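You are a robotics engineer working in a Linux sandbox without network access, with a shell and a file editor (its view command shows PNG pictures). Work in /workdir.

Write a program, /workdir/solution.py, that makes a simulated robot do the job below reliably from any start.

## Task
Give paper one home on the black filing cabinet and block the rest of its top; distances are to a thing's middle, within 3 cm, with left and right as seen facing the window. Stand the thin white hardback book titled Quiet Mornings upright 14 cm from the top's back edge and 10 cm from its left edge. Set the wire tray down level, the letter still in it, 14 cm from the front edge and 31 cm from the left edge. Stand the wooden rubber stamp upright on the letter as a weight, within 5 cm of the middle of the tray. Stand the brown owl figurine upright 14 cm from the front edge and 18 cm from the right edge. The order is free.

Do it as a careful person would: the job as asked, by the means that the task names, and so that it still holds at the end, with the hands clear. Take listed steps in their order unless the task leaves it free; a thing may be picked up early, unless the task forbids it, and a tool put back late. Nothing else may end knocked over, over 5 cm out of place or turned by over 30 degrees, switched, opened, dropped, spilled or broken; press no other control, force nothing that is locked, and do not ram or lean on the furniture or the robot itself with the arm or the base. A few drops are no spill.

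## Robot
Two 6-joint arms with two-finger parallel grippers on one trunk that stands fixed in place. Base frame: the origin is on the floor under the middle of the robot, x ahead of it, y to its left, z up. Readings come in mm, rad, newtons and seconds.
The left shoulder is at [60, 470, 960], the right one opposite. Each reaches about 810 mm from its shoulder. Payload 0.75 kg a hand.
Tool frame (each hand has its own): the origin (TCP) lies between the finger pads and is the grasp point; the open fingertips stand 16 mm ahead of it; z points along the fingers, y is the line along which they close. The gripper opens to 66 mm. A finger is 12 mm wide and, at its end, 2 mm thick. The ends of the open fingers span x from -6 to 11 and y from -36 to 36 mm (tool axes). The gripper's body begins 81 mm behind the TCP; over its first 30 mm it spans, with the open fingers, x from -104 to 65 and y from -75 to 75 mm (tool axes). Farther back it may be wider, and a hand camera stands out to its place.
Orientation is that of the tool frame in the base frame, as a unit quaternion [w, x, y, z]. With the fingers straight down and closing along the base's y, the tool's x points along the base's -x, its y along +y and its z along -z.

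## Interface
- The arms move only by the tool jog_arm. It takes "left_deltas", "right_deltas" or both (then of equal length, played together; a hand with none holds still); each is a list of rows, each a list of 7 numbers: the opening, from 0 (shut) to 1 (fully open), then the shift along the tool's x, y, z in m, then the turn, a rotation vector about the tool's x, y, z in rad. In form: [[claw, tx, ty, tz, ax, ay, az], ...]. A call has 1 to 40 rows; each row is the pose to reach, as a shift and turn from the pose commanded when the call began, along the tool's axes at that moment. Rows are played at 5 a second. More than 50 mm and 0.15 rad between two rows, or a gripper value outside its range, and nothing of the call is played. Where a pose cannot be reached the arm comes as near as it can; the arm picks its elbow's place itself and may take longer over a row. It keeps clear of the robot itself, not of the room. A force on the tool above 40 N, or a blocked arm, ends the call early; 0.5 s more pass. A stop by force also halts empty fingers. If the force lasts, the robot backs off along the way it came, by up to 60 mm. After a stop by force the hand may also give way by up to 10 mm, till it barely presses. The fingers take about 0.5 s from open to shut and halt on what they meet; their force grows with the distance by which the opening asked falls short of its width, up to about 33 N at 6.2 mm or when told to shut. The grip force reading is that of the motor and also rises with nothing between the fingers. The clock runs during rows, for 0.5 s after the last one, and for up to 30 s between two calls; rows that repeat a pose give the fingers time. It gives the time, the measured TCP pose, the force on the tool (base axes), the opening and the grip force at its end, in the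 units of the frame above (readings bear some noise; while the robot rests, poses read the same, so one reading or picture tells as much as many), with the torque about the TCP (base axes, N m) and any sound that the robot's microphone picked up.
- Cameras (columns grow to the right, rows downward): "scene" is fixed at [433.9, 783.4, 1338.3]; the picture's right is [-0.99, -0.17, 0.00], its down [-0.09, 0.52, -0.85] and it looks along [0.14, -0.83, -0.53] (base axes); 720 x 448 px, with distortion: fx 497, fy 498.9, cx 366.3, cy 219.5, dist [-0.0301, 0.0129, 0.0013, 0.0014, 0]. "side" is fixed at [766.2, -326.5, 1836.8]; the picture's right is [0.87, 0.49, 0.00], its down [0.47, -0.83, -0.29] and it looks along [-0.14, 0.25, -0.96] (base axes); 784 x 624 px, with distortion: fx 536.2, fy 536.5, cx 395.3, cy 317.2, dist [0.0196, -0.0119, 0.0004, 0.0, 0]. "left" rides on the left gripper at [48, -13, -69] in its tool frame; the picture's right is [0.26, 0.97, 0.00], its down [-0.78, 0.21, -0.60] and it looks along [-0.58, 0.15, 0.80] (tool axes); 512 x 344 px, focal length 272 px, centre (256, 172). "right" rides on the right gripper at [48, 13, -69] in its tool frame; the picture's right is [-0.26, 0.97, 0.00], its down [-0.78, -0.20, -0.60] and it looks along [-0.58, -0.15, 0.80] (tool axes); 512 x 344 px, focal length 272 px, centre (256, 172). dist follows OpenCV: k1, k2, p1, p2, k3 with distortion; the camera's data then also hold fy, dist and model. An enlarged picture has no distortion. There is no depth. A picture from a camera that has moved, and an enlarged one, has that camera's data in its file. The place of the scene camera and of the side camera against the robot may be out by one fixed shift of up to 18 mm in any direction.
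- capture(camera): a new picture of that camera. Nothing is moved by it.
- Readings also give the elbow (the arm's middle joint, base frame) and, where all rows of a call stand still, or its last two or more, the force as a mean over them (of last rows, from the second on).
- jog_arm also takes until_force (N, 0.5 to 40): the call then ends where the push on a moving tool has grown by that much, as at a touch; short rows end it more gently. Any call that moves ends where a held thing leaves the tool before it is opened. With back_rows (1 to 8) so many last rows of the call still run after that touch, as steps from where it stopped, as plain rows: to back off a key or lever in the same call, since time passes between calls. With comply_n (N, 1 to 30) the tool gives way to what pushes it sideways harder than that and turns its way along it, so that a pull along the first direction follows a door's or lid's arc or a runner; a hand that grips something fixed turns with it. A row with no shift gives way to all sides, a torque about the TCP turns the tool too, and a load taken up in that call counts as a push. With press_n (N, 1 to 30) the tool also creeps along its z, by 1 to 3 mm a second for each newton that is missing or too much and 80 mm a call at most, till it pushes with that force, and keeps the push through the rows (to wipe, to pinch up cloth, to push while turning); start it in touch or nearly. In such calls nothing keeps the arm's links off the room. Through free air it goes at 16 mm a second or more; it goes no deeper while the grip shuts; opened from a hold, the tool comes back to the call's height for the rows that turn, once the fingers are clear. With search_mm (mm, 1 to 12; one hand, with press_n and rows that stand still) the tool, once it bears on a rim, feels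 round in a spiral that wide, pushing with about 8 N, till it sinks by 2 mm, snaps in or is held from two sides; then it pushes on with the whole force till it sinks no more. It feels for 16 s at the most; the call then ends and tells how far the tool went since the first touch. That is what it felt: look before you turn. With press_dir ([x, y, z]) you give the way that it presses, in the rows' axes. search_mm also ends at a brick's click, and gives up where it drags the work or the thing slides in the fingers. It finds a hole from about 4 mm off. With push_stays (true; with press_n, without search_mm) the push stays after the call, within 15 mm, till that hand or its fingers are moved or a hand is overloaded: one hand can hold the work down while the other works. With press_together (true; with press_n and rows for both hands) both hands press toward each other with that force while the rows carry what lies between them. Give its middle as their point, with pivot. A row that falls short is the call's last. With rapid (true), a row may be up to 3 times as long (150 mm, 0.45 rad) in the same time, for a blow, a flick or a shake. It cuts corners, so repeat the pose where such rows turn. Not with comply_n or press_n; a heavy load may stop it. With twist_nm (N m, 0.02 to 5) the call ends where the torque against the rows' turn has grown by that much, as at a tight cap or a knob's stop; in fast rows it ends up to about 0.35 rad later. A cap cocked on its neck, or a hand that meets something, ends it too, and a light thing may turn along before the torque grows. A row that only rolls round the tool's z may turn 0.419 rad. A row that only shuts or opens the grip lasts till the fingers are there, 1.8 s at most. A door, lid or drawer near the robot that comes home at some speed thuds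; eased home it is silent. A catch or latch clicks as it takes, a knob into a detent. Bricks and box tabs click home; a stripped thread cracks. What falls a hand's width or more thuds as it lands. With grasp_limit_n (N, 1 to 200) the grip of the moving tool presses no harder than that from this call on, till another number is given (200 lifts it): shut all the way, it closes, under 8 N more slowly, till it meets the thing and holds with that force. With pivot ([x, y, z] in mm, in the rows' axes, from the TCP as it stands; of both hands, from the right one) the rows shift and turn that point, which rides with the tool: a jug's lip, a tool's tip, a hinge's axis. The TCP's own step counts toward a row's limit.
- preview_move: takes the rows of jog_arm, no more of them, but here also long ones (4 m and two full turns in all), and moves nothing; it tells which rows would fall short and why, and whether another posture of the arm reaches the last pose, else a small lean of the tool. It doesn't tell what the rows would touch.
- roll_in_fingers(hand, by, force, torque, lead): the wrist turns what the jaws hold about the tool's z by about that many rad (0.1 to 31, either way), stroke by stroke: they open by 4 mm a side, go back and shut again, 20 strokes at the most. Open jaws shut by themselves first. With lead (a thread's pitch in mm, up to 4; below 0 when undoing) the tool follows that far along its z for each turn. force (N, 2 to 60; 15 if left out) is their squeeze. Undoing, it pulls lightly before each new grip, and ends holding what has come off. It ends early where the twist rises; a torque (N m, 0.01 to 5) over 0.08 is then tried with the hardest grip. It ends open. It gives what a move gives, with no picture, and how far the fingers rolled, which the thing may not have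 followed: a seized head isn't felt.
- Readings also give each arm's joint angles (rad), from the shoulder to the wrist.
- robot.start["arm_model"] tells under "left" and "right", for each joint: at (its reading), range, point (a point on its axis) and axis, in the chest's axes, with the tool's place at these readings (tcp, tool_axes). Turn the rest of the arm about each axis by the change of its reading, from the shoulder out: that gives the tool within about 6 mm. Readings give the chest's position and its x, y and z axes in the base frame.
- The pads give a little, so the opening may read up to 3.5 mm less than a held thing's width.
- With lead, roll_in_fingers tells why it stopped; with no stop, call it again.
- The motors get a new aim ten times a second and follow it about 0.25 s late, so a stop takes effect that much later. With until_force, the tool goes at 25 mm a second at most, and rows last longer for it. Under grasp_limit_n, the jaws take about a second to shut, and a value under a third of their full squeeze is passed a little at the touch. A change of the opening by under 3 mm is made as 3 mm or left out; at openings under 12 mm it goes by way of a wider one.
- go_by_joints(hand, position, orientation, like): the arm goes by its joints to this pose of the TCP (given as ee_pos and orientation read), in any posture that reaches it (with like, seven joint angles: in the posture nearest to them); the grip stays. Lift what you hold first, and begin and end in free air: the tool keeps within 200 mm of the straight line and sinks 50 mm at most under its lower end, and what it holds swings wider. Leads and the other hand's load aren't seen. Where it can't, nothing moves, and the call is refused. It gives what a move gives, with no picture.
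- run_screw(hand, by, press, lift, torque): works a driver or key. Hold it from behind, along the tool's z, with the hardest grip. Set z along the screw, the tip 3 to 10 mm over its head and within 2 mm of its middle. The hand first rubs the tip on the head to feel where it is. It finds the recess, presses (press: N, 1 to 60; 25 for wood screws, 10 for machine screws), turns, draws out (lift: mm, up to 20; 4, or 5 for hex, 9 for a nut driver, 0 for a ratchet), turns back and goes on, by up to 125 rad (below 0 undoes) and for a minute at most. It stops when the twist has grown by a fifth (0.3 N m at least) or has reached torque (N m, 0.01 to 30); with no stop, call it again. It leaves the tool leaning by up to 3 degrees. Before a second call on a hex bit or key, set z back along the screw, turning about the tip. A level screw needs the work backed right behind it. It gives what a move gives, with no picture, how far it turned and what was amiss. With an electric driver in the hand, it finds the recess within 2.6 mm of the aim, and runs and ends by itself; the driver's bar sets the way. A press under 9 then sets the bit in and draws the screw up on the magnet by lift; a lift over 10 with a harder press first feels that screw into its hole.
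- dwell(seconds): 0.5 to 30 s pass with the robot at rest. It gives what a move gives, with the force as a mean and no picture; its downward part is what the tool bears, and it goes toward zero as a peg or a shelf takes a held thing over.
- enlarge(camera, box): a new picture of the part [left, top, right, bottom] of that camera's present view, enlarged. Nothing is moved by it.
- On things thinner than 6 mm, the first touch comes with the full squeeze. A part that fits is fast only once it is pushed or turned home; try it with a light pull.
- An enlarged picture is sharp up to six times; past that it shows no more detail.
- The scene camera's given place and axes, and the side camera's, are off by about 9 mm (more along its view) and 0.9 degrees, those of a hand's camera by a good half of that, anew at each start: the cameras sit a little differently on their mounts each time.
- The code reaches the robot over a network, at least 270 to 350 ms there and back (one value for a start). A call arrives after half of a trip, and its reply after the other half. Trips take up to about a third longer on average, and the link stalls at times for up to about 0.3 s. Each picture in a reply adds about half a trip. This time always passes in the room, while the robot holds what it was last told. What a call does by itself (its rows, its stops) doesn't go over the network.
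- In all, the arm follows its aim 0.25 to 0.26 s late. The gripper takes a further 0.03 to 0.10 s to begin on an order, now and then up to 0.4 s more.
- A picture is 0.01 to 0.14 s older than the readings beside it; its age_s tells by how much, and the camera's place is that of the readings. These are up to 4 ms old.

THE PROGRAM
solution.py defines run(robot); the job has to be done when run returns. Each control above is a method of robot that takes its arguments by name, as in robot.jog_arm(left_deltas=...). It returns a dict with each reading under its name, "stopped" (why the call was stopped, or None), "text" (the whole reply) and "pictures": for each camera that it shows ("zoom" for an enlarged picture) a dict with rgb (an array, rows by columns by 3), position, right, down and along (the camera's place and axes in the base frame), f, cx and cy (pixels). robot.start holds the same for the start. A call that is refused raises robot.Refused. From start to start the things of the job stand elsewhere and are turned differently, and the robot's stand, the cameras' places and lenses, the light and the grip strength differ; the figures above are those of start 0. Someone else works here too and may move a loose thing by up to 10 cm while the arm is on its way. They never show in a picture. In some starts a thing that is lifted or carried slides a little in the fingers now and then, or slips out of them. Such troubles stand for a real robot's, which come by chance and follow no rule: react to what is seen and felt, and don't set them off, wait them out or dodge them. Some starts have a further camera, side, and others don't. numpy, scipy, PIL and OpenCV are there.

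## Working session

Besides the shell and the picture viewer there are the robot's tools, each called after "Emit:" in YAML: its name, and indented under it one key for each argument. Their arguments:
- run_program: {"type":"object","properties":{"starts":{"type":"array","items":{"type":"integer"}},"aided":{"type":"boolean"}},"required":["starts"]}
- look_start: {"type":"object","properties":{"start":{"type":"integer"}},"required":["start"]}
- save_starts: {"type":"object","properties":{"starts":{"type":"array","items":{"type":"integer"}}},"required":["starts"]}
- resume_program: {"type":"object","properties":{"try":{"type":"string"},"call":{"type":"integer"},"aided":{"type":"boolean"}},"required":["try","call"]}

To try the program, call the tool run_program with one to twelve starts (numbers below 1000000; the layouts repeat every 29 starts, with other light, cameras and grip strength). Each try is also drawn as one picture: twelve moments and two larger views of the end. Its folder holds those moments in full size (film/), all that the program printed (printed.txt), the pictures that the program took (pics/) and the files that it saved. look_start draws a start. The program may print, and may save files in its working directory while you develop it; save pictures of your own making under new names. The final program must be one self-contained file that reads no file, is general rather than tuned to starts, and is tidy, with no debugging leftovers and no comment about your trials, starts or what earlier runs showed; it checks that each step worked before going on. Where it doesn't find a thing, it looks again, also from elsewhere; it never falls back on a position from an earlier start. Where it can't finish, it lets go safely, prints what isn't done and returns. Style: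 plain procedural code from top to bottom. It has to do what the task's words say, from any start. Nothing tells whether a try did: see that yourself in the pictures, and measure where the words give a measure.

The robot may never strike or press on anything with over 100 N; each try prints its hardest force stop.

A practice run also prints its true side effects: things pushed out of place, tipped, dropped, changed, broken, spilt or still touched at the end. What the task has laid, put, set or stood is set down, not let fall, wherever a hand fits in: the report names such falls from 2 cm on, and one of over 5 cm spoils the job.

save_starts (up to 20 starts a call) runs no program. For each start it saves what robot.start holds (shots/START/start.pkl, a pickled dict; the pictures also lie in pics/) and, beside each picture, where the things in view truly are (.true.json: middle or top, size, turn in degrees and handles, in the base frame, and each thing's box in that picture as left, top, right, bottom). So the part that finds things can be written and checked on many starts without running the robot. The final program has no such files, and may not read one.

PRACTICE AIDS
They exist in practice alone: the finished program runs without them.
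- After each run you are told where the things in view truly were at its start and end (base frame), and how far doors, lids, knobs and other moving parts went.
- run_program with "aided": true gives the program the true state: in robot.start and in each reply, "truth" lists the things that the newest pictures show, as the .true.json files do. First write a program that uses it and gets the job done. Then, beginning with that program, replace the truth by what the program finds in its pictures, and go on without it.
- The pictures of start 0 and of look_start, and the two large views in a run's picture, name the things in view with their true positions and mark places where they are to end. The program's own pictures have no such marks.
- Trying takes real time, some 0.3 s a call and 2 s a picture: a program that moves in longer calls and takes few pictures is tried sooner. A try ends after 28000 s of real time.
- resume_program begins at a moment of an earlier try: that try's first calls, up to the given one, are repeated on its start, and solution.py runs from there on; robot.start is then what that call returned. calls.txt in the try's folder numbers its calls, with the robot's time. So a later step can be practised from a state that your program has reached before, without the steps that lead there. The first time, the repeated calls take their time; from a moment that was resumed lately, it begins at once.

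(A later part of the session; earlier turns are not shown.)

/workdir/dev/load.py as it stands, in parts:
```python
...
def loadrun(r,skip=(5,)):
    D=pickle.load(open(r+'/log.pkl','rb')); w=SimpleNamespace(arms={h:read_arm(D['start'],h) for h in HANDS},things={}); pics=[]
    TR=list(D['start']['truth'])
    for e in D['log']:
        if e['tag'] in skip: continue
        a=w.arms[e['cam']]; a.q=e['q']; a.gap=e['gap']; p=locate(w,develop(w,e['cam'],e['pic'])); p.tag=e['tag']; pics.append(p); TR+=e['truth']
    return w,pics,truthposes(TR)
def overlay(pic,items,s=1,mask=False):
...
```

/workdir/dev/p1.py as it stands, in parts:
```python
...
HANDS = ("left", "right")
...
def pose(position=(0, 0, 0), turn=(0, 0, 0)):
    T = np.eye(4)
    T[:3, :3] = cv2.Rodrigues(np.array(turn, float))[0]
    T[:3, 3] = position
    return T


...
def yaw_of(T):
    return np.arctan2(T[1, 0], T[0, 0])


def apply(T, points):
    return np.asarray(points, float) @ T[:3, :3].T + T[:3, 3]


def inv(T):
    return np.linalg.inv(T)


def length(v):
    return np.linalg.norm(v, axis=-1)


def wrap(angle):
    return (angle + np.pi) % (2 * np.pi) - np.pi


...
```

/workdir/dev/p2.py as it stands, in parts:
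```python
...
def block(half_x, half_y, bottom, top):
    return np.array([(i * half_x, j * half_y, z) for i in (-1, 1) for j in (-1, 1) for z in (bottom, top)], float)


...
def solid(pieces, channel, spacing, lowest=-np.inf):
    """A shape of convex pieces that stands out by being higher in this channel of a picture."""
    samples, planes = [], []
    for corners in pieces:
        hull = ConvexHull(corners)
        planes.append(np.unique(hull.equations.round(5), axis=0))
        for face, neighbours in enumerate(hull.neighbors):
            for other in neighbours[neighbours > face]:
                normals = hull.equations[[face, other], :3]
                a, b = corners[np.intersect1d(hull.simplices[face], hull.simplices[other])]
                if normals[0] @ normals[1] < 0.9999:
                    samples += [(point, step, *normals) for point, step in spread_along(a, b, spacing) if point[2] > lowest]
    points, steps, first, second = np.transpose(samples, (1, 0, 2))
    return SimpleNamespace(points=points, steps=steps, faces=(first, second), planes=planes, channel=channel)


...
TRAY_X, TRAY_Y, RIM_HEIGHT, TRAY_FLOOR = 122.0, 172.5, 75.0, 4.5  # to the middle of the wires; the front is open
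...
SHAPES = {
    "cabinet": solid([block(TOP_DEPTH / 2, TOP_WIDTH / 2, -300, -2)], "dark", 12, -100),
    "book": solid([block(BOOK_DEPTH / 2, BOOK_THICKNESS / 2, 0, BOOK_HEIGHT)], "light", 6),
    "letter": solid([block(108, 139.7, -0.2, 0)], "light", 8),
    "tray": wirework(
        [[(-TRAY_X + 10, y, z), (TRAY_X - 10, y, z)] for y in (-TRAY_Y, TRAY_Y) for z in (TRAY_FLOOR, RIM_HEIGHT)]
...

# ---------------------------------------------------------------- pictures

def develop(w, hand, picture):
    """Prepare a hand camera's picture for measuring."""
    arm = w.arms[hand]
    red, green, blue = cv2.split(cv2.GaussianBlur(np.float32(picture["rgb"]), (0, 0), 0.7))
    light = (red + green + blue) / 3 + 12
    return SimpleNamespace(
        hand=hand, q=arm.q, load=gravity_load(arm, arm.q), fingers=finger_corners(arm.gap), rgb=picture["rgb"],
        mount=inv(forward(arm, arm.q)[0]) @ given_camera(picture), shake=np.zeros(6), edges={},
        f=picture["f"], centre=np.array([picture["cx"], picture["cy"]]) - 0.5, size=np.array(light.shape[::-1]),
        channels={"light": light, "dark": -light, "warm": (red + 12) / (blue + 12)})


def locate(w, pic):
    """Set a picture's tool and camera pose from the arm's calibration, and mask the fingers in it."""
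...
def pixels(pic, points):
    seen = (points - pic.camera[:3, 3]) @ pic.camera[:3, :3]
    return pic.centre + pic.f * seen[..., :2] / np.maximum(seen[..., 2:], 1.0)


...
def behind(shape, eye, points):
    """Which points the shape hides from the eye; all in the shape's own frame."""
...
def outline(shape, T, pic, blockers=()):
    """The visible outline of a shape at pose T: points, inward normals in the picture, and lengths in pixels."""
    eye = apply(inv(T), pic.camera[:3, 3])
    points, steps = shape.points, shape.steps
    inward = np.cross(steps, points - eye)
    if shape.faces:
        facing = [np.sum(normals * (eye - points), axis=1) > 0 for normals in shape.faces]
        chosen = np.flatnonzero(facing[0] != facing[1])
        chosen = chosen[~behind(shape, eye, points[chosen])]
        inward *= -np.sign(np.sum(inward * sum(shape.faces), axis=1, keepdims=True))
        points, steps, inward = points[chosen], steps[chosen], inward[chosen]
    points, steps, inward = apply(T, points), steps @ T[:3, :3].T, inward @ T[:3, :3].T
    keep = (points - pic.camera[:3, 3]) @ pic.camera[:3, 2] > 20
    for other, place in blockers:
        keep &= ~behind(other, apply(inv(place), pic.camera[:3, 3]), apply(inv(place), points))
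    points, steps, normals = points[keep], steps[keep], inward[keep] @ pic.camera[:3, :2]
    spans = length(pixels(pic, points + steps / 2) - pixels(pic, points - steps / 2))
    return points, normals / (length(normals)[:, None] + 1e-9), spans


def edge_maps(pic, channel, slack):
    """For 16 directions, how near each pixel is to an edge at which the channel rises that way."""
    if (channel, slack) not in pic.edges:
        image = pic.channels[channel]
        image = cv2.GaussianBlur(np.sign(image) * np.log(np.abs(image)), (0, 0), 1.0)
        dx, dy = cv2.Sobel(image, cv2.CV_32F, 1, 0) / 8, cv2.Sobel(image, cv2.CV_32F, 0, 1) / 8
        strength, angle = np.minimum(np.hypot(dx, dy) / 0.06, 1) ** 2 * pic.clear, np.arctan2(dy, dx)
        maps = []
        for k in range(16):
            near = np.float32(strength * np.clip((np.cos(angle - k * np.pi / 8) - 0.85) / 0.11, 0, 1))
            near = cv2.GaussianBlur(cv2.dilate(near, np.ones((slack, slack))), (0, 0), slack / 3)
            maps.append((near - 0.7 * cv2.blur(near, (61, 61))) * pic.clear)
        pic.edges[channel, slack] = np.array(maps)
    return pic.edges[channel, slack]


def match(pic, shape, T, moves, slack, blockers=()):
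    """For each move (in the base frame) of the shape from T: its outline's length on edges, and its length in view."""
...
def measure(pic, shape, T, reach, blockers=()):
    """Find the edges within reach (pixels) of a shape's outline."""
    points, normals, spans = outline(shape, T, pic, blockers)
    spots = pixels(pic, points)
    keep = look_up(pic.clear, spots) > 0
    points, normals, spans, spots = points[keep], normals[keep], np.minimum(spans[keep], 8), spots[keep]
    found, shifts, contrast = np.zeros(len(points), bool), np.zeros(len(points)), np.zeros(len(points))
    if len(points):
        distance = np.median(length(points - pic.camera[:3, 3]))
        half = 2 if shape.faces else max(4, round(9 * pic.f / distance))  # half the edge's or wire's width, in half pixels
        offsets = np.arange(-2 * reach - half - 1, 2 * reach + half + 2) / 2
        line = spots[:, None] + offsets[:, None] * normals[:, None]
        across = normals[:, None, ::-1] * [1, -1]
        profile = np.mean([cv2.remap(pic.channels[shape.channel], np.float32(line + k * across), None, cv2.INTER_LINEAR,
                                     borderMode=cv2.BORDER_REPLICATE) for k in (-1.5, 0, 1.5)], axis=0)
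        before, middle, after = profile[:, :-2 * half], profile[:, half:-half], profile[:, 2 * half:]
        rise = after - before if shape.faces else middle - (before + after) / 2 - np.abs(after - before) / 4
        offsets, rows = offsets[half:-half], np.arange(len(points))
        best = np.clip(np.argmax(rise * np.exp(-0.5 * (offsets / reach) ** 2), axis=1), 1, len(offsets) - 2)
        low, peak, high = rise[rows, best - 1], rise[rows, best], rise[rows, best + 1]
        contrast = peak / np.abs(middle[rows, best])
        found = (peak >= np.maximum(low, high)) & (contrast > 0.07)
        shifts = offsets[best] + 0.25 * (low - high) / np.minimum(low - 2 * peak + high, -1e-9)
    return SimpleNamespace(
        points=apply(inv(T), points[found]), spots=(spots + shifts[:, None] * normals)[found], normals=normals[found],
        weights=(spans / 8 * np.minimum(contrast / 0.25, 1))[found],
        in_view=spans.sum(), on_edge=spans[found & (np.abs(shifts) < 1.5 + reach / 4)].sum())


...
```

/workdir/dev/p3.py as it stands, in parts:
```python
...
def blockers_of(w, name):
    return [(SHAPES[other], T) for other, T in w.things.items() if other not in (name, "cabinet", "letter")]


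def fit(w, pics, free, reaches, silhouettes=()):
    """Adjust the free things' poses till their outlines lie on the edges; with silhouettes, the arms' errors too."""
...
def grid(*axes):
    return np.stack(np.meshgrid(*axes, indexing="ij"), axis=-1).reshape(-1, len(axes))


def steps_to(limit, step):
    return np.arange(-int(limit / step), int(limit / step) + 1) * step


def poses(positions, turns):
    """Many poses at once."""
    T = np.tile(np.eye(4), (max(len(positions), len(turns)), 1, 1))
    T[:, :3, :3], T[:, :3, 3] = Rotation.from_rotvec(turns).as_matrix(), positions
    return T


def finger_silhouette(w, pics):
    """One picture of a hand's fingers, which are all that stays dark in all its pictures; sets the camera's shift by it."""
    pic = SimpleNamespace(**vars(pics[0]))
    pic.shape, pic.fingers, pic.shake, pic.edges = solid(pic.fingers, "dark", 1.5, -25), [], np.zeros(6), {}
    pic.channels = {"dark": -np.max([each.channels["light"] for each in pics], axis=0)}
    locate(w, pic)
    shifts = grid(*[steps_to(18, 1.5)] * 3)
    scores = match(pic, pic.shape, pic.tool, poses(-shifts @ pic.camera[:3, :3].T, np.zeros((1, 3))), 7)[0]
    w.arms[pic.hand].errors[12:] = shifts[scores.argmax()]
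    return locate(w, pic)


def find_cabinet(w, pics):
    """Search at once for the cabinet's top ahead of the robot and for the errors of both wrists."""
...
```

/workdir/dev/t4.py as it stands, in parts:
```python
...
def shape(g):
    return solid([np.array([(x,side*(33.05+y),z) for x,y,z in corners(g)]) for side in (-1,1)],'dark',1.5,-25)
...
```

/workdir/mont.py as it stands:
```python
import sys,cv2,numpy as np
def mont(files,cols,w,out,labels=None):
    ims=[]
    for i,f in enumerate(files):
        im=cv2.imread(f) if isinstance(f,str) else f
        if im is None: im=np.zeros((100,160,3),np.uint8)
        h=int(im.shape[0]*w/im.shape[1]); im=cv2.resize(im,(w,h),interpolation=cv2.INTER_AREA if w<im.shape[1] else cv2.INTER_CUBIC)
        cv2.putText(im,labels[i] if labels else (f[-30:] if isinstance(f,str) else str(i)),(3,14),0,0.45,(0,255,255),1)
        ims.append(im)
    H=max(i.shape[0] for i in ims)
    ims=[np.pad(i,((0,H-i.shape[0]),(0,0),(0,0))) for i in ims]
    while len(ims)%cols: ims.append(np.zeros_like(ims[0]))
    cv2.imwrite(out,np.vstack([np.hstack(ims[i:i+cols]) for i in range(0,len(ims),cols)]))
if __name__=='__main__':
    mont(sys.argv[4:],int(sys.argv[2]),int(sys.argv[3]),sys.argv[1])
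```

```bash
cd /workdir/dev; cat >> p3.py <<'E'


def search(w, name, pics, middle, extent, slack):
    """The pose within this extent of the middle at which the thing's outline lies best on the pictures' edges."""
    yaws = {"book": steps_to(1.6, 0.2), "stamp": steps_to(1.4, 0.45), "owl": [0.0]}.get(name, steps_to(0.65, 0.2))
    small = poses(*np.hsplit(grid(steps_to(48, 8), steps_to(48, 8), [0], [0], [0], [0] if name in ("stamp", "owl") else [-0.07, 0, 0.07]), 2))
    best = (-np.inf, None)
    for x, y, yaw in grid(steps_to(extent[0] + 50, 104), steps_to(extent[1] + 50, 104), yaws):
        T = middle @ pose((x, y, 0), (0, 0, yaw))
        moves = pose(T[:3, 3]) @ small @ pose(-T[:3, 3])
        on_edge, in_view = sum(match(pic, SHAPES[name], T, moves, slack, blockers_of(w, name)) for pic in pics)
        scores = on_edge / np.sqrt(in_view + 100)
        if scores.max() > best[0]:
            best = (scores.max(), moves[scores.argmax()] @ T)
    w.things[name] = best[1]
    return best[0]


def support(w, name, pics):
    """The share of a thing's visible outline that lies on edges, and that outline's length in pixels."""
    marks = [measure(pic, SHAPES[name], w.things[name], 3, blockers_of(w, name)) for pic in pics]
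    in_view = sum(each.in_view for each in marks)
    return sum(each.on_edge for each in marks) / (in_view + 1), in_view
E
cat > t5.py <<'E'
from load import *
CAL=pickle.load(open('cal_true.pkl','rb'))
def err(w,T,n):
    a=inv(w.things['cabinet'])@w.things[n]; b=inv(T['cabinet'])@T[n]
    return np.r_[(a-b)[:2,3],0 if n=='owl' else np.degrees(wrap(2*(yaw_of(a)-yaw_of(b)))/2)].round(0).astype(int).tolist()
for r in [int(a) for a in sys.argv[1:]] or CAL:
    t0=time.time(); w,pics,T=loadrun(f'../runs/007_start{r}')
    sil=[finger_silhouette(w,[p for p in pics if p.hand==h]) for h in HANDS]
    for p in pics: locate(w,p)
    find_cabinet(w,pics)
    fit(w,pics,['cabinet'],(14,12,10,8),sil)
    top=[p for p in pics if p.tag in(3,4,6,8)]
    search(w,'letter',top,w.things['cabinet']@pose((0,0,4.5)),(150,260),11)
    fit(w,pics,['cabinet','letter'],(14,12,10,8),sil)
    search(w,'book',top,w.things['cabinet'],(200,340),9)
    w.things['tray']=w.things['letter']@pose((3,-1,780-w.things['letter'][2,3]))
    fit(w,pics,list(w.things),(12,10,8,6,5,4,3),sil)
    s=[search(w,n,top,w.things['cabinet'],(230,370),5) for n in('owl','stamp')]
    fit(w,pics,list(w.things),(6,5,4,3,3,2,2),sil)
    print(r,round(time.time()-t0),(w.things['cabinet']-T['cabinet'])[:2,3].round(0),np.degrees(yaw_of(w.things['cabinet'])).round(1),*[f'{n} {err(w,T,n)} {support(w,n,pics)[0]:.2f}' for n in w.things if n in T],np.round(s,1))
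E
python t5.py 0 2 3 8 10 11 > o1 & python t5.py 13 14 16 17 26 28 > o2; wait; cat o1 o2
```

```text
0 11 [ 5. -1.] 0.1 cabinet [0, 0, 0] 0.66 letter [-1, 2, 0] 0.96 book [0, 1, 0] 0.75 tray [-1, 3, 0] 0.86 owl [-1, 0, 0] 0.46 stamp [2, 2, 9] 0.53 [21.6 15.7]
2 10 [22. -2.] 0.3 cabinet [0, 0, 0] 0.50 letter [-25, 0, 0] 0.90 book [-24, -1, 0] 0.77 tray [-25, 1, -1] 0.90 owl [-27, -5, 0] 0.49 stamp [-22, 0, 4] 0.53 [22.  10.5]
3 10 [ 3. 10.] 0.8 cabinet [0, 0, 0] 0.56 letter [0, 1, 0] 0.89 book [-1, 2, 0] 0.77 tray [0, 2, 0] 0.84 owl [3, 1, 0] 0.38 stamp [0, 3, 0] 0.58 [24.3 14.1]
8 10 [4. 0.] 1.2 cabinet [0, 0, 0] 0.45 letter [-8, 3, -1] 0.88 book [-1, -2, -1] 0.76 tray [-8, 4, -1] 0.86 owl [-7, -3, 0] 0.43 stamp [110, -648, -11] 0.23 [22.4 10. ]
10 10 [-1.  2.] -0.2 cabinet [0, 0, 0] 0.61 letter [1, -1, 0] 0.94 book [0, 0, 0] 0.78 tray [2, 0, 0] 0.89 owl [3, -2, 0] 0.50 stamp [-3, 1, 1] 0.51 [24.9 15.5]
11 10 [  5. -30.] 2.8 cabinet [0, 0, 0] 0.36 letter [-21, 37, -2] 0.91 book [-4, 24, -2] 0.64 tray [-20, 38, -2] 0.83 owl [-21, 28, 0] 0.49 stamp [1, 21, 4] 0.40 [20.9 12. ]
13 11 [5. 8.] 0.8 cabinet [0, 0, 0] 0.60 letter [-1, 2, 0] 0.94 book [-1, 1, 0] 0.73 tray [-1, 3, 0] 0.82 owl [2, 1, 0] 0.37 stamp [341, -519, -14] 0.39 [25. 13.]
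14 11 [7. 6.] 0.4 cabinet [0, 0, 0] 0.67 letter [-1, 0, 0] 0.91 book [-2, 0, 0] 0.78 tray [-1, 1, 0] 0.89 owl [-2, -1, 0] 0.42 stamp [-5, 3, 1] 0.49 [19.9 11.2]
16 10 [-7.  8.] 0.5 cabinet [0, 0, 0] 0.60 letter [0, 0, 0] 0.94 book [0, 1, 0] 0.82 tray [0, 1, 0] 0.85 owl [2, -2, 0] 0.48 stamp [443, -559, -77] 0.42 [24.1 13.5]
17 10 [6. 2.] 1.1 cabinet [0, 0, 0] 0.51 letter [-14, 1, -1] 0.93 book [-6, -4, -1] 0.78 tray [-14, 2, -1] 0.86 owl [-15, -3, 0] 0.51 stamp [203, -641, 45] 0.41 [25.5 11.9]
26 10 [5. 3.] 0.7 cabinet [0, 0, 0] 0.65 letter [-1, 0, 0] 0.92 book [0, 1, 0] 0.78 tray [-1, 1, 0] 0.87 owl [3, -2, 0] 0.57 stamp [442, -596, -18] 0.32 [23. 12.]
28 10 [16.  1.] 2.6 cabinet [0, 0, 0] 0.33 letter [-25, 4, -3] 0.91 book [-11, -6, -3] 0.77 tray [-25, 5, -3] 0.85 owl [-27, -11, 0] 0.43 stamp [270, -629, -80] 0.37 [23.  12.8]
```

```bash
cd /workdir/dev; cat >> t5.py <<'E'
def marksim(p,n,reach=3,T=None):
    im=np.uint8(255*(p.rgb[...,::-1]/255.)**.55).copy(); T=w.things[n] if T is None else T
    P,N,S=outline(SHAPES[n],T,p,blockers_of(w,n))
    for u in pixels(p,P): 
        if abs(u).max()<3000: cv2.circle(im,tuple(np.int32(u*16).tolist()),10,(0,255,0),-1,cv2.LINE_AA,4)
    for u in measure(p,SHAPES[n],T,reach,blockers_of(w,n)).spots: cv2.circle(im,tuple(np.int32(u*16).tolist()),12,(0,0,255),-1,cv2.LINE_AA,4)
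    return im
mont([marksim(p,'cabinet') for p in pics[:12]],3,600,'../view/a.png')
E
python t5.py 28
```

```text
28 10 [16.  1.] 2.6 cabinet [0, 0, 0] 0.33 letter [-25, 4, -3] 0.91 book [-11, -6, -3] 0.77 tray [-25, 5, -3] 0.85 owl [-27, -11, 0] 0.43 stamp [270, -629, -80] 0.37 [23.  12.8]
```

View /workdir/view/a.png

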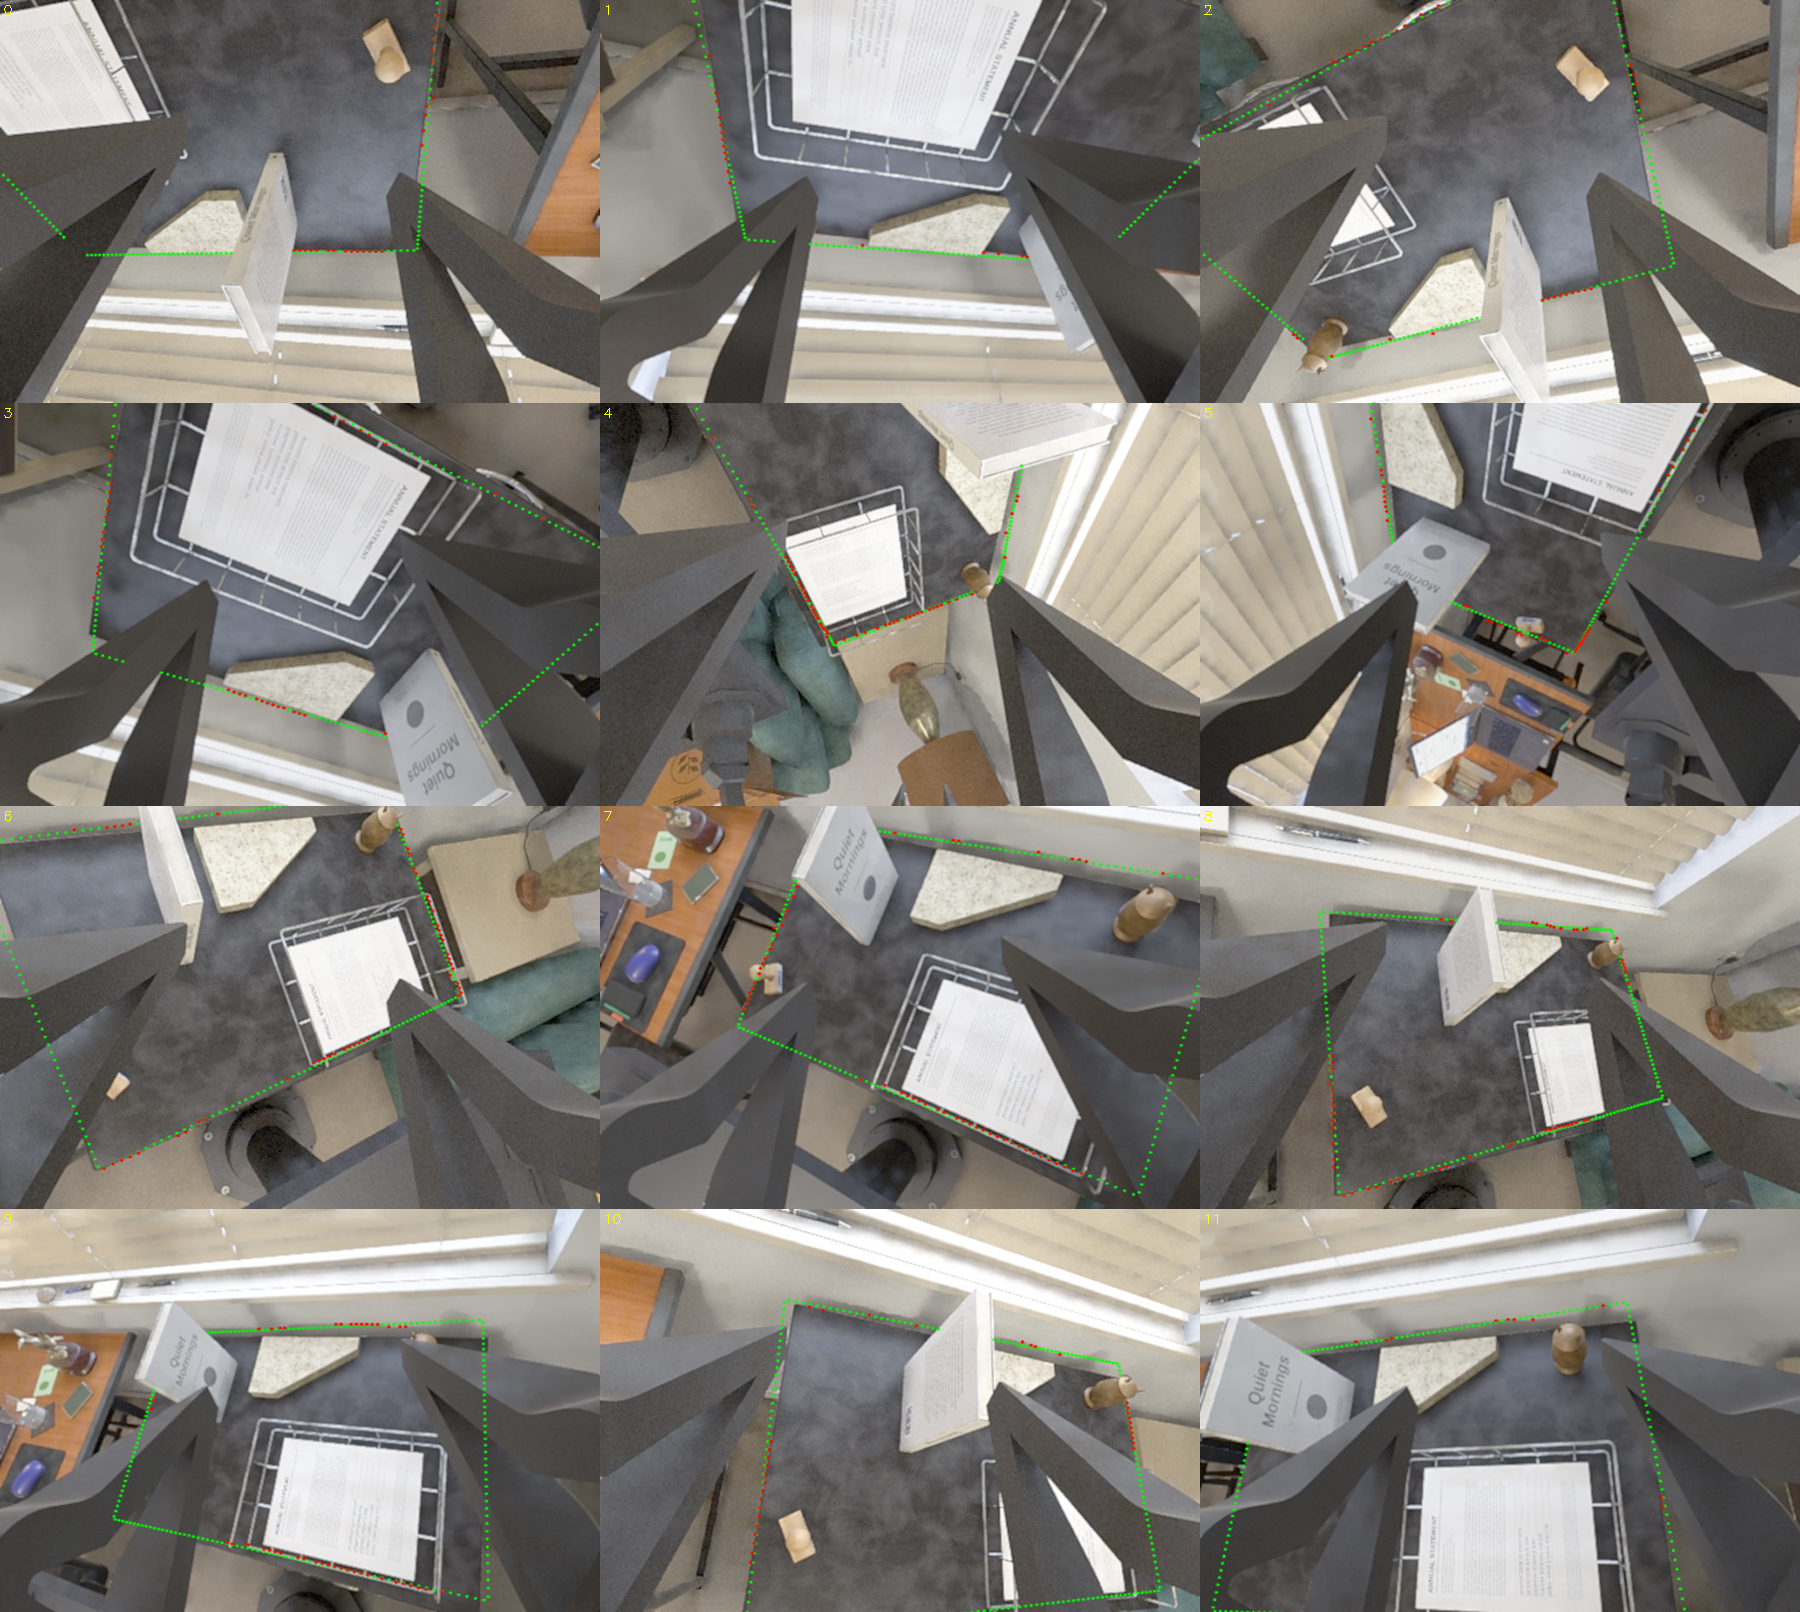

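```bash
cd /workdir/dev; python - <<'E'
s=open('p2.py').read()
s=s.replace("chosen = chosen[~behind(shape, eye, points[chosen])]","chosen = chosen[~behind(shape, eye, 2 * points[chosen] - eye)]")
s=s.replace('"dark": -light,','"dark": -red - 12,')
s=s.replace("        best = np.clip(np.argmax(rise * np.exp(","        best = np.clip(np.argmax(rise / np.abs(middle) * np.exp(")
s=s.replace('''}


# ---------------------------------------------------------------- pictures''','''}
TRAY_SPACE = solid([block(TRAY_X + 15, TRAY_Y + 15, -10, RIM_HEIGHT + 8)], "light", 50)


# ---------------------------------------------------------------- pictures''')
open('p2.py','w').write(s)
s=open('p3.py').read()
s=s.replace('''    return [(SHAPES[other], T) for other, T in w.things.items() if other not in (name, "cabinet", "letter")]''','''    """The shapes that may hide a thing's outline, with their poses."""
    shapes = SHAPES | {"tray": TRAY_SPACE} if name == "cabinet" else SHAPES
    return [(shapes[other], T) for other, T in w.things.items() if other not in (name, "cabinet", "letter")]''')
s=s.replace('''-np.max([each.channels["light"] for each in pics], axis=0)''','''np.min([each.channels["dark"] for each in pics], axis=0)''')
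s=s.replace('''        scores = on_edge / np.sqrt(in_view + 100)
''','''        scores = on_edge / np.sqrt(in_view + 100)
        for other in {"owl", "stamp"} & set(w.things) - {name} if name in ("owl", "stamp") else ():
            scores[length((moves @ T - w.things[other])[:, :2, 3]) < 45] = 0
''')
s=s.replace('''"owl": [0.0]}.get''','''"owl": [0.0], "cabinet": steps_to(0.05, 0.025)}.get''').replace('''[0] if name in ("stamp", "owl")''','''[0] if name in ("stamp", "owl", "cabinet")''')
open('p3.py','w').write(s)
s=open('t5.py').read()
s=s.replace('''    fit(w,pics,['cabinet','letter'],(14,12,10,8),sil)
    search(w,'book',top,w.things['cabinet'],(200,340),9)
''','''    search(w,'book',top,w.things['cabinet'],(200,340),11)
''').replace('''    fit(w,pics,list(w.things),(12,10,8,6,5,4,3),sil)
''','''    C=w.things.pop('cabinet')
    fit(w,pics,list(w.things),(14,12,10,8,6,5,4,3),sil)
    search(w,'cabinet',pics,pose(C[:3,3]),(0,0),5)
    fit(w,pics,list(w.things),(6,5,4,3),sil)
''').replace("mont([marksim(p,'cabinet') for p in pics[:12]],3,600,'../view/a.png')","""def crop(p,n,R=45):
    c=pixels(p,w.things[n][:3,3]+[0,0,45])
    if not (20<c[0]<490 and 20<c[1]<325): return None
    im=overlay(p,[(SHAPES[n],w.things[n])],3); im=np.pad(im,((R*3,)*2,(R*3,)*2,(0,0))); x,y=np.int32(c*3); return im[y:y+6*R,x:x+6*R].copy()
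mont([c for n in('owl','stamp') for p in pics if (c:=crop(p,n)) is not None],7,250,'../view/a.png')""")
open('t5.py','w').write(s)
E
python t5.py 0 2 3 8 10 11 > o1 & python t5.py 13 14 16 17 26 28 > o2; wait; cat o1 o2
```

```text
0 10 [ 5. -0.] 0.1 letter [1, 1, 0] 0.11 book [1, 1, 0] 0.29 tray [0, 2, 0] 0.85 cabinet [0, 0, 0] 0.36 owl [1, 0, 0] 0.36 stamp [3, 1, 6] 0.52 [20.8 15.3]
2 9 [ 0. -4.] -0.0 letter [0, 0, 0] 0.06 book [0, 0, 0] 0.31 tray [0, 1, 0] 0.87 cabinet [0, 0, 0] 0.42 owl [0, -2, 0] 0.29 stamp [1, -3, 1] 0.43 [20.1 10.7]
3 9 [3. 9.] 0.6 letter [0, 1, 0] 0.06 book [-1, 2, 0] 0.32 tray [0, 2, 0] 0.83 cabinet [0, 0, 0] 0.35 owl [1, 2, 0] 0.21 stamp [0, 4, 0] 0.61 [21.8 12.6]
8 10 [ 4. -1.] -0.1 letter [1, 0, 0] 0.05 book [0, 1, 0] 0.34 tray [1, 1, 0] 0.85 cabinet [0, 0, 0] 0.37 owl [5, -1, 0] 0.33 stamp [-1, 3, 5] 0.38 [20.4  9.1]
10 10 [2. 3.] 0.1 letter [0, 0, 0] 0.11 book [-1, 0, 0] 0.33 tray [0, 1, 0] 0.86 cabinet [0, 0, 0] 0.38 owl [2, -1, 0] 0.28 stamp [2, 2, -2] 0.49 [22.9 15.1]
11 10 [-0. -5.] -0.3 letter [0, 0, 0] 0.07 book [0, 2, 0] 0.31 tray [0, 1, 0] 0.86 cabinet [0, 0, 0] 0.39 owl [4, -1, 0] 0.34 stamp [2, 2, 6] 0.56 [19.7 12.2]
13 10 [5. 6.] 0.5 letter [0, 2, 0] 0.11 book [-1, 2, 0] 0.30 tray [0, 3, 0] 0.79 cabinet [0, 0, 0] 0.31 owl [1, 1, 0] 0.21 stamp [-5, 2, 1] 0.44 [22.3 12. ]
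14 9 [6. 5.] 0.3 letter [0, 1, 0] 0.08 book [-1, 1, 0] 0.36 tray [0, 1, 0] 0.85 cabinet [0, 0, 0] 0.35 owl [0, 0, 0] 0.32 stamp [-2, 4, 1] 0.44 [18.8 11.7]
16 9 [-6.  7.] 0.3 letter [1, 0, 0] 0.06 book [-1, 2, 0] 0.32 tray [0, 1, 0] 0.82 cabinet [0, 0, 0] 0.38 owl [2, -1, 0] 0.32 stamp [-4, -2, -1] 0.47 [21.6 12.7]
17 10 [-1.  1.] -0.3 letter [1, -1, 0] 0.10 book [1, 0, 0] 0.35 tray [1, 0, 0] 0.85 cabinet [0, 0, 0] 0.36 owl [3, -2, 0] 0.31 stamp [-3, 3, 0] 0.55 [21.7 10.5]
26 10 [4. 2.] 0.5 letter [1, 0, 0] 0.09 book [0, 2, 0] 0.32 tray [1, 1, 0] 0.83 cabinet [0, 0, 0] 0.39 owl [3, -1, 0] 0.29 stamp [0, 5, 0] 0.46 [21.1 12.3]
28 10 [2. 0.] 0.2 letter [1, -1, 0] 0.06 book [0, 0, 0] 0.31 tray [1, 0, 0] 0.84 cabinet [0, 0, 0] 0.42 owl [4, -2, 0] 0.34 stamp [-5, 1, 1] 0.41 [22.9 12.3]
```

View /workdir/view/a.png

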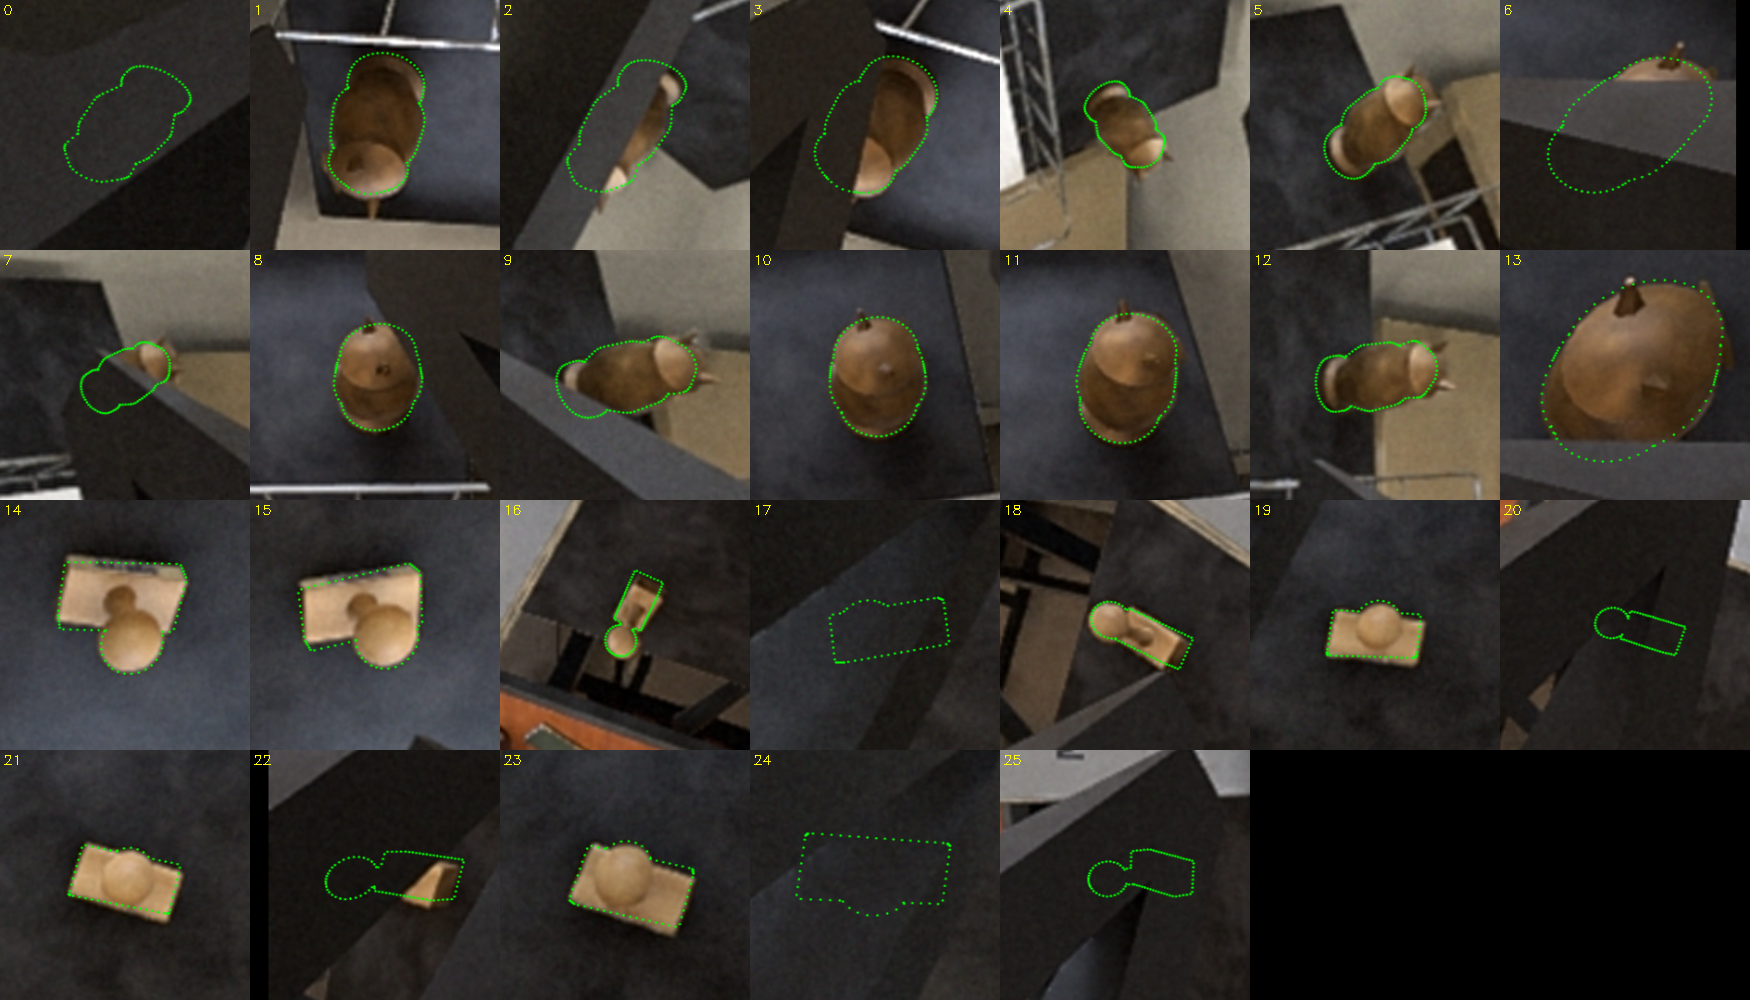

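```bash
cd /workdir/dev; python - <<'E'
s=open('p2.py').read()
s=s.replace('''channels={"light": light, "dark": -red - 12, "warm": (red + 12) / (blue + 12)})''','''channels={"light": light, "dark": -red, "warm": red - blue})''')
s=s.replace('''        image = pic.channels[channel]
        image = cv2.GaussianBlur(np.sign(image) * np.log(np.abs(image)), (0, 0), 1.0)
        dx, dy = cv2.Sobel(image, cv2.CV_32F, 1, 0) / 8, cv2.Sobel(image, cv2.CV_32F, 0, 1) / 8
        strength, angle = np.minimum(np.hypot(dx, dy) / 0.06, 1) ** 2 * pic.clear, np.arctan2(dy, dx)
''','''        image, light = (cv2.GaussianBlur(pic.channels[each], (0, 0), 1.0) for each in (channel, "light"))
        dx, dy = cv2.Sobel(image, cv2.CV_32F, 1, 0) / 8, cv2.Sobel(image, cv2.CV_32F, 0, 1) / 8
        strength, angle = np.minimum(np.hypot(dx, dy) / light / 0.06, 1) ** 2 * pic.clear, np.arctan2(dy, dx)
''')
old=s[s.index("        profile = np.mean([cv2.remap"):s.index("    return SimpleNamespace(\n        points=apply(inv(T), points[found])")]
s=s.replace(old,'''        profile, light = (np.mean([cv2.remap(pic.channels[each], np.float32(line + k * across), None, cv2.INTER_LINEAR,
                                             borderMode=cv2.BORDER_REPLICATE) for k in (-1.5, 0, 1.5)], axis=0)
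                          for each in (shape.channel, "light"))
        before, middle, after = profile[:, :-2 * half], profile[:, half:-half], profile[:, 2 * half:]
        rise = after - before if shape.faces else middle - (before + after) / 2 - np.abs(after - before) / 4
        low, peak, high, offsets = rise[:, :-2], rise[:, 1:-1], rise[:, 2:], offsets[half + 1:-half - 1]
        contrasts = peak / light[:, half + 1:-half - 1] * (peak >= np.maximum(low, high))
        best = np.arange(len(points)), np.argmax(contrasts * np.exp(-0.5 * (offsets / reach) ** 2), axis=1)
        contrast = contrasts[best]
        found = contrast > 0.06
        shifts = offsets[best[1]] + 0.25 * (low - high)[best] / np.minimum((low - 2 * peak + high)[best], -1e-9)
''')
open('p2.py','w').write(s)
s=open('p3.py').read()
s=s.replace('''    pic.channels = {"dark": np.min([each.channels["dark"] for each in pics], axis=0)}''','''    light = np.max([each.channels["light"] for each in pics], axis=0)
    pic.channels = {"light": light, "dark": -light}''')
open('p3.py','w').write(s)
E
python t5.py 0 2 3 8 10 11 > o1 & python t5.py 13 14 16 17 26 28 > o2; wait; cat o1 o2
```

```text
0 10 [4. 1.] 0.1 letter [1, 1, 0] 1.00 book [1, 1, 0] 0.82 tray [1, 1, 0] 0.91 cabinet [0, 0, 0] 0.74 owl [3, -1, 0] 0.92 stamp [0, 1, 0] 0.98 [20.  16.7]
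2 10 [2. 2.] 2.0 letter [-10, 1, -2] 1.00 book [-1, -7, -2] 0.86 tray [-10, 2, -2] 0.95 cabinet [0, 0, 0] 0.55 owl [-18, -10, 0] 0.99 stamp [4, 4, -1] 0.98 [21.5 10.4]
3 9 [ 4. 10.] 0.7 letter [0, 1, 0] 1.00 book [0, 2, 0] 0.86 tray [0, 2, 0] 0.89 cabinet [0, 0, 0] 0.71 owl [3, 1, 0] 0.90 stamp [1, 2, 0] 0.98 [22.3 13.5]
8 9 [ 8. -2.] 2.2 letter [-15, 8, -2] 1.00 book [-2, -2, -2] 0.88 tray [-15, 9, -2] 0.90 cabinet [0, 0, 0] 0.55 owl [-19, -3, 0] 0.97 stamp [6, 1, -2] 0.96 [21. 10.]
10 10 [1. 4.] 0.1 letter [0, -1, 0] 1.00 book [0, 0, 0] 0.88 tray [0, 0, 0] 0.94 cabinet [0, 0, 0] 0.77 owl [2, -1, 0] 0.93 stamp [-1, 0, 0] 0.97 [23.6 16.8]
11 10 [-2. -4.] -0.2 letter [1, 0, 0] 1.00 book [1, 2, 0] 0.88 tray [1, 1, 0] 0.92 cabinet [0, 0, 0] 0.74 owl [3, -1, 0] 0.92 stamp [1, 2, 0] 0.96 [19.2 13.1]
13 11 [3. 8.] 0.7 letter [0, 1, 0] 1.00 book [0, 2, 0] 0.82 tray [0, 2, 0] 0.86 cabinet [0, 0, 0] 0.72 owl [2, 1, 0] 0.91 stamp [0, 2, 0] 0.98 [23.3 13.2]
14 10 [6. 4.] 0.2 letter [-1, 0, 0] 1.00 book [-1, 0, 0] 0.86 tray [0, 1, 0] 0.94 cabinet [0, 0, 0] 0.75 owl [1, -1, 0] 0.90 stamp [-1, 1, 1] 0.89 [18.8 12.8]
16 10 [-8.  4.] 0.3 letter [0, 0, 0] 1.00 book [1, 1, 0] 0.87 tray [0, 1, 0] 0.89 cabinet [0, 0, 0] 0.78 owl [3, -1, 0] 0.97 stamp [-1, 1, 0] 0.96 [22.1 12.6]
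17 10 [-1.  1.] -0.3 letter [-1, -1, 0] 1.00 book [1, -1, 0] 0.86 tray [-1, 0, 0] 0.92 cabinet [0, 0, 0] 0.71 owl [1, -2, 0] 0.98 stamp [0, 2, 0] 0.95 [22.9 12.6]
26 10 [4. 2.] 0.5 letter [0, 0, 0] 1.00 book [0, 1, 0] 0.87 tray [0, 1, 0] 0.90 cabinet [0, 0, 0] 0.75 owl [3, -2, 0] 0.96 stamp [-1, 1, 0] 0.93 [20.1 13.1]
28 10 [1. 1.] 0.3 letter [1, 0, 0] 1.00 book [0, 1, 0] 0.87 tray [1, 1, 0] 0.90 cabinet [0, 0, 0] 0.73 owl [3, -2, 0] 0.94 stamp [0, 1, 0] 0.90 [24.3 13.8]
```

```bash
cd /workdir/dev; sed -i 's/^mont(\[c for n.*/mont([marksim(p,"cabinet") for p in pics[2:14]],3,600,"..\/view\/a.png")/' t5.py; sed -i "s/    fit(w,pics,list(w.things),(6,5,4,3),sil)/    print(w.things['cabinet'][:2,3]-T['cabinet'][:2,3],yaw_of(w.things['cabinet']),C[:2,3]-T['cabinet'][:2,3],yaw_of(w.things['letter'])); fit(w,pics,list(w.things),(6,5,4,3),sil)/" t5.py; python t5.py 8 2
```

```text
[13.54 -3.15] 0.025 [-2.46 -3.15] 0.01638772470311084
8 10 [ 8. -2.] 2.2 letter [-15, 8, -2] 1.00 book [-2, -2, -2] 0.88 tray [-15, 9, -2] 0.90 cabinet [0, 0, 0] 0.55 owl [-19, -3, 0] 0.97 stamp [6, 1, -2] 0.96 [21. 10.]
[9.04 0.26] 0.025 [25.04 -7.74] 0.014498259510330836
2 11 [2. 2.] 2.0 letter [-10, 1, -2] 1.00 book [-1, -7, -2] 0.86 tray [-10, 2, -2] 0.95 cabinet [0, 0, 0] 0.55 owl [-18, -10, 0] 0.99 stamp [4, 4, -1] 0.98 [21.5 10.4]
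```

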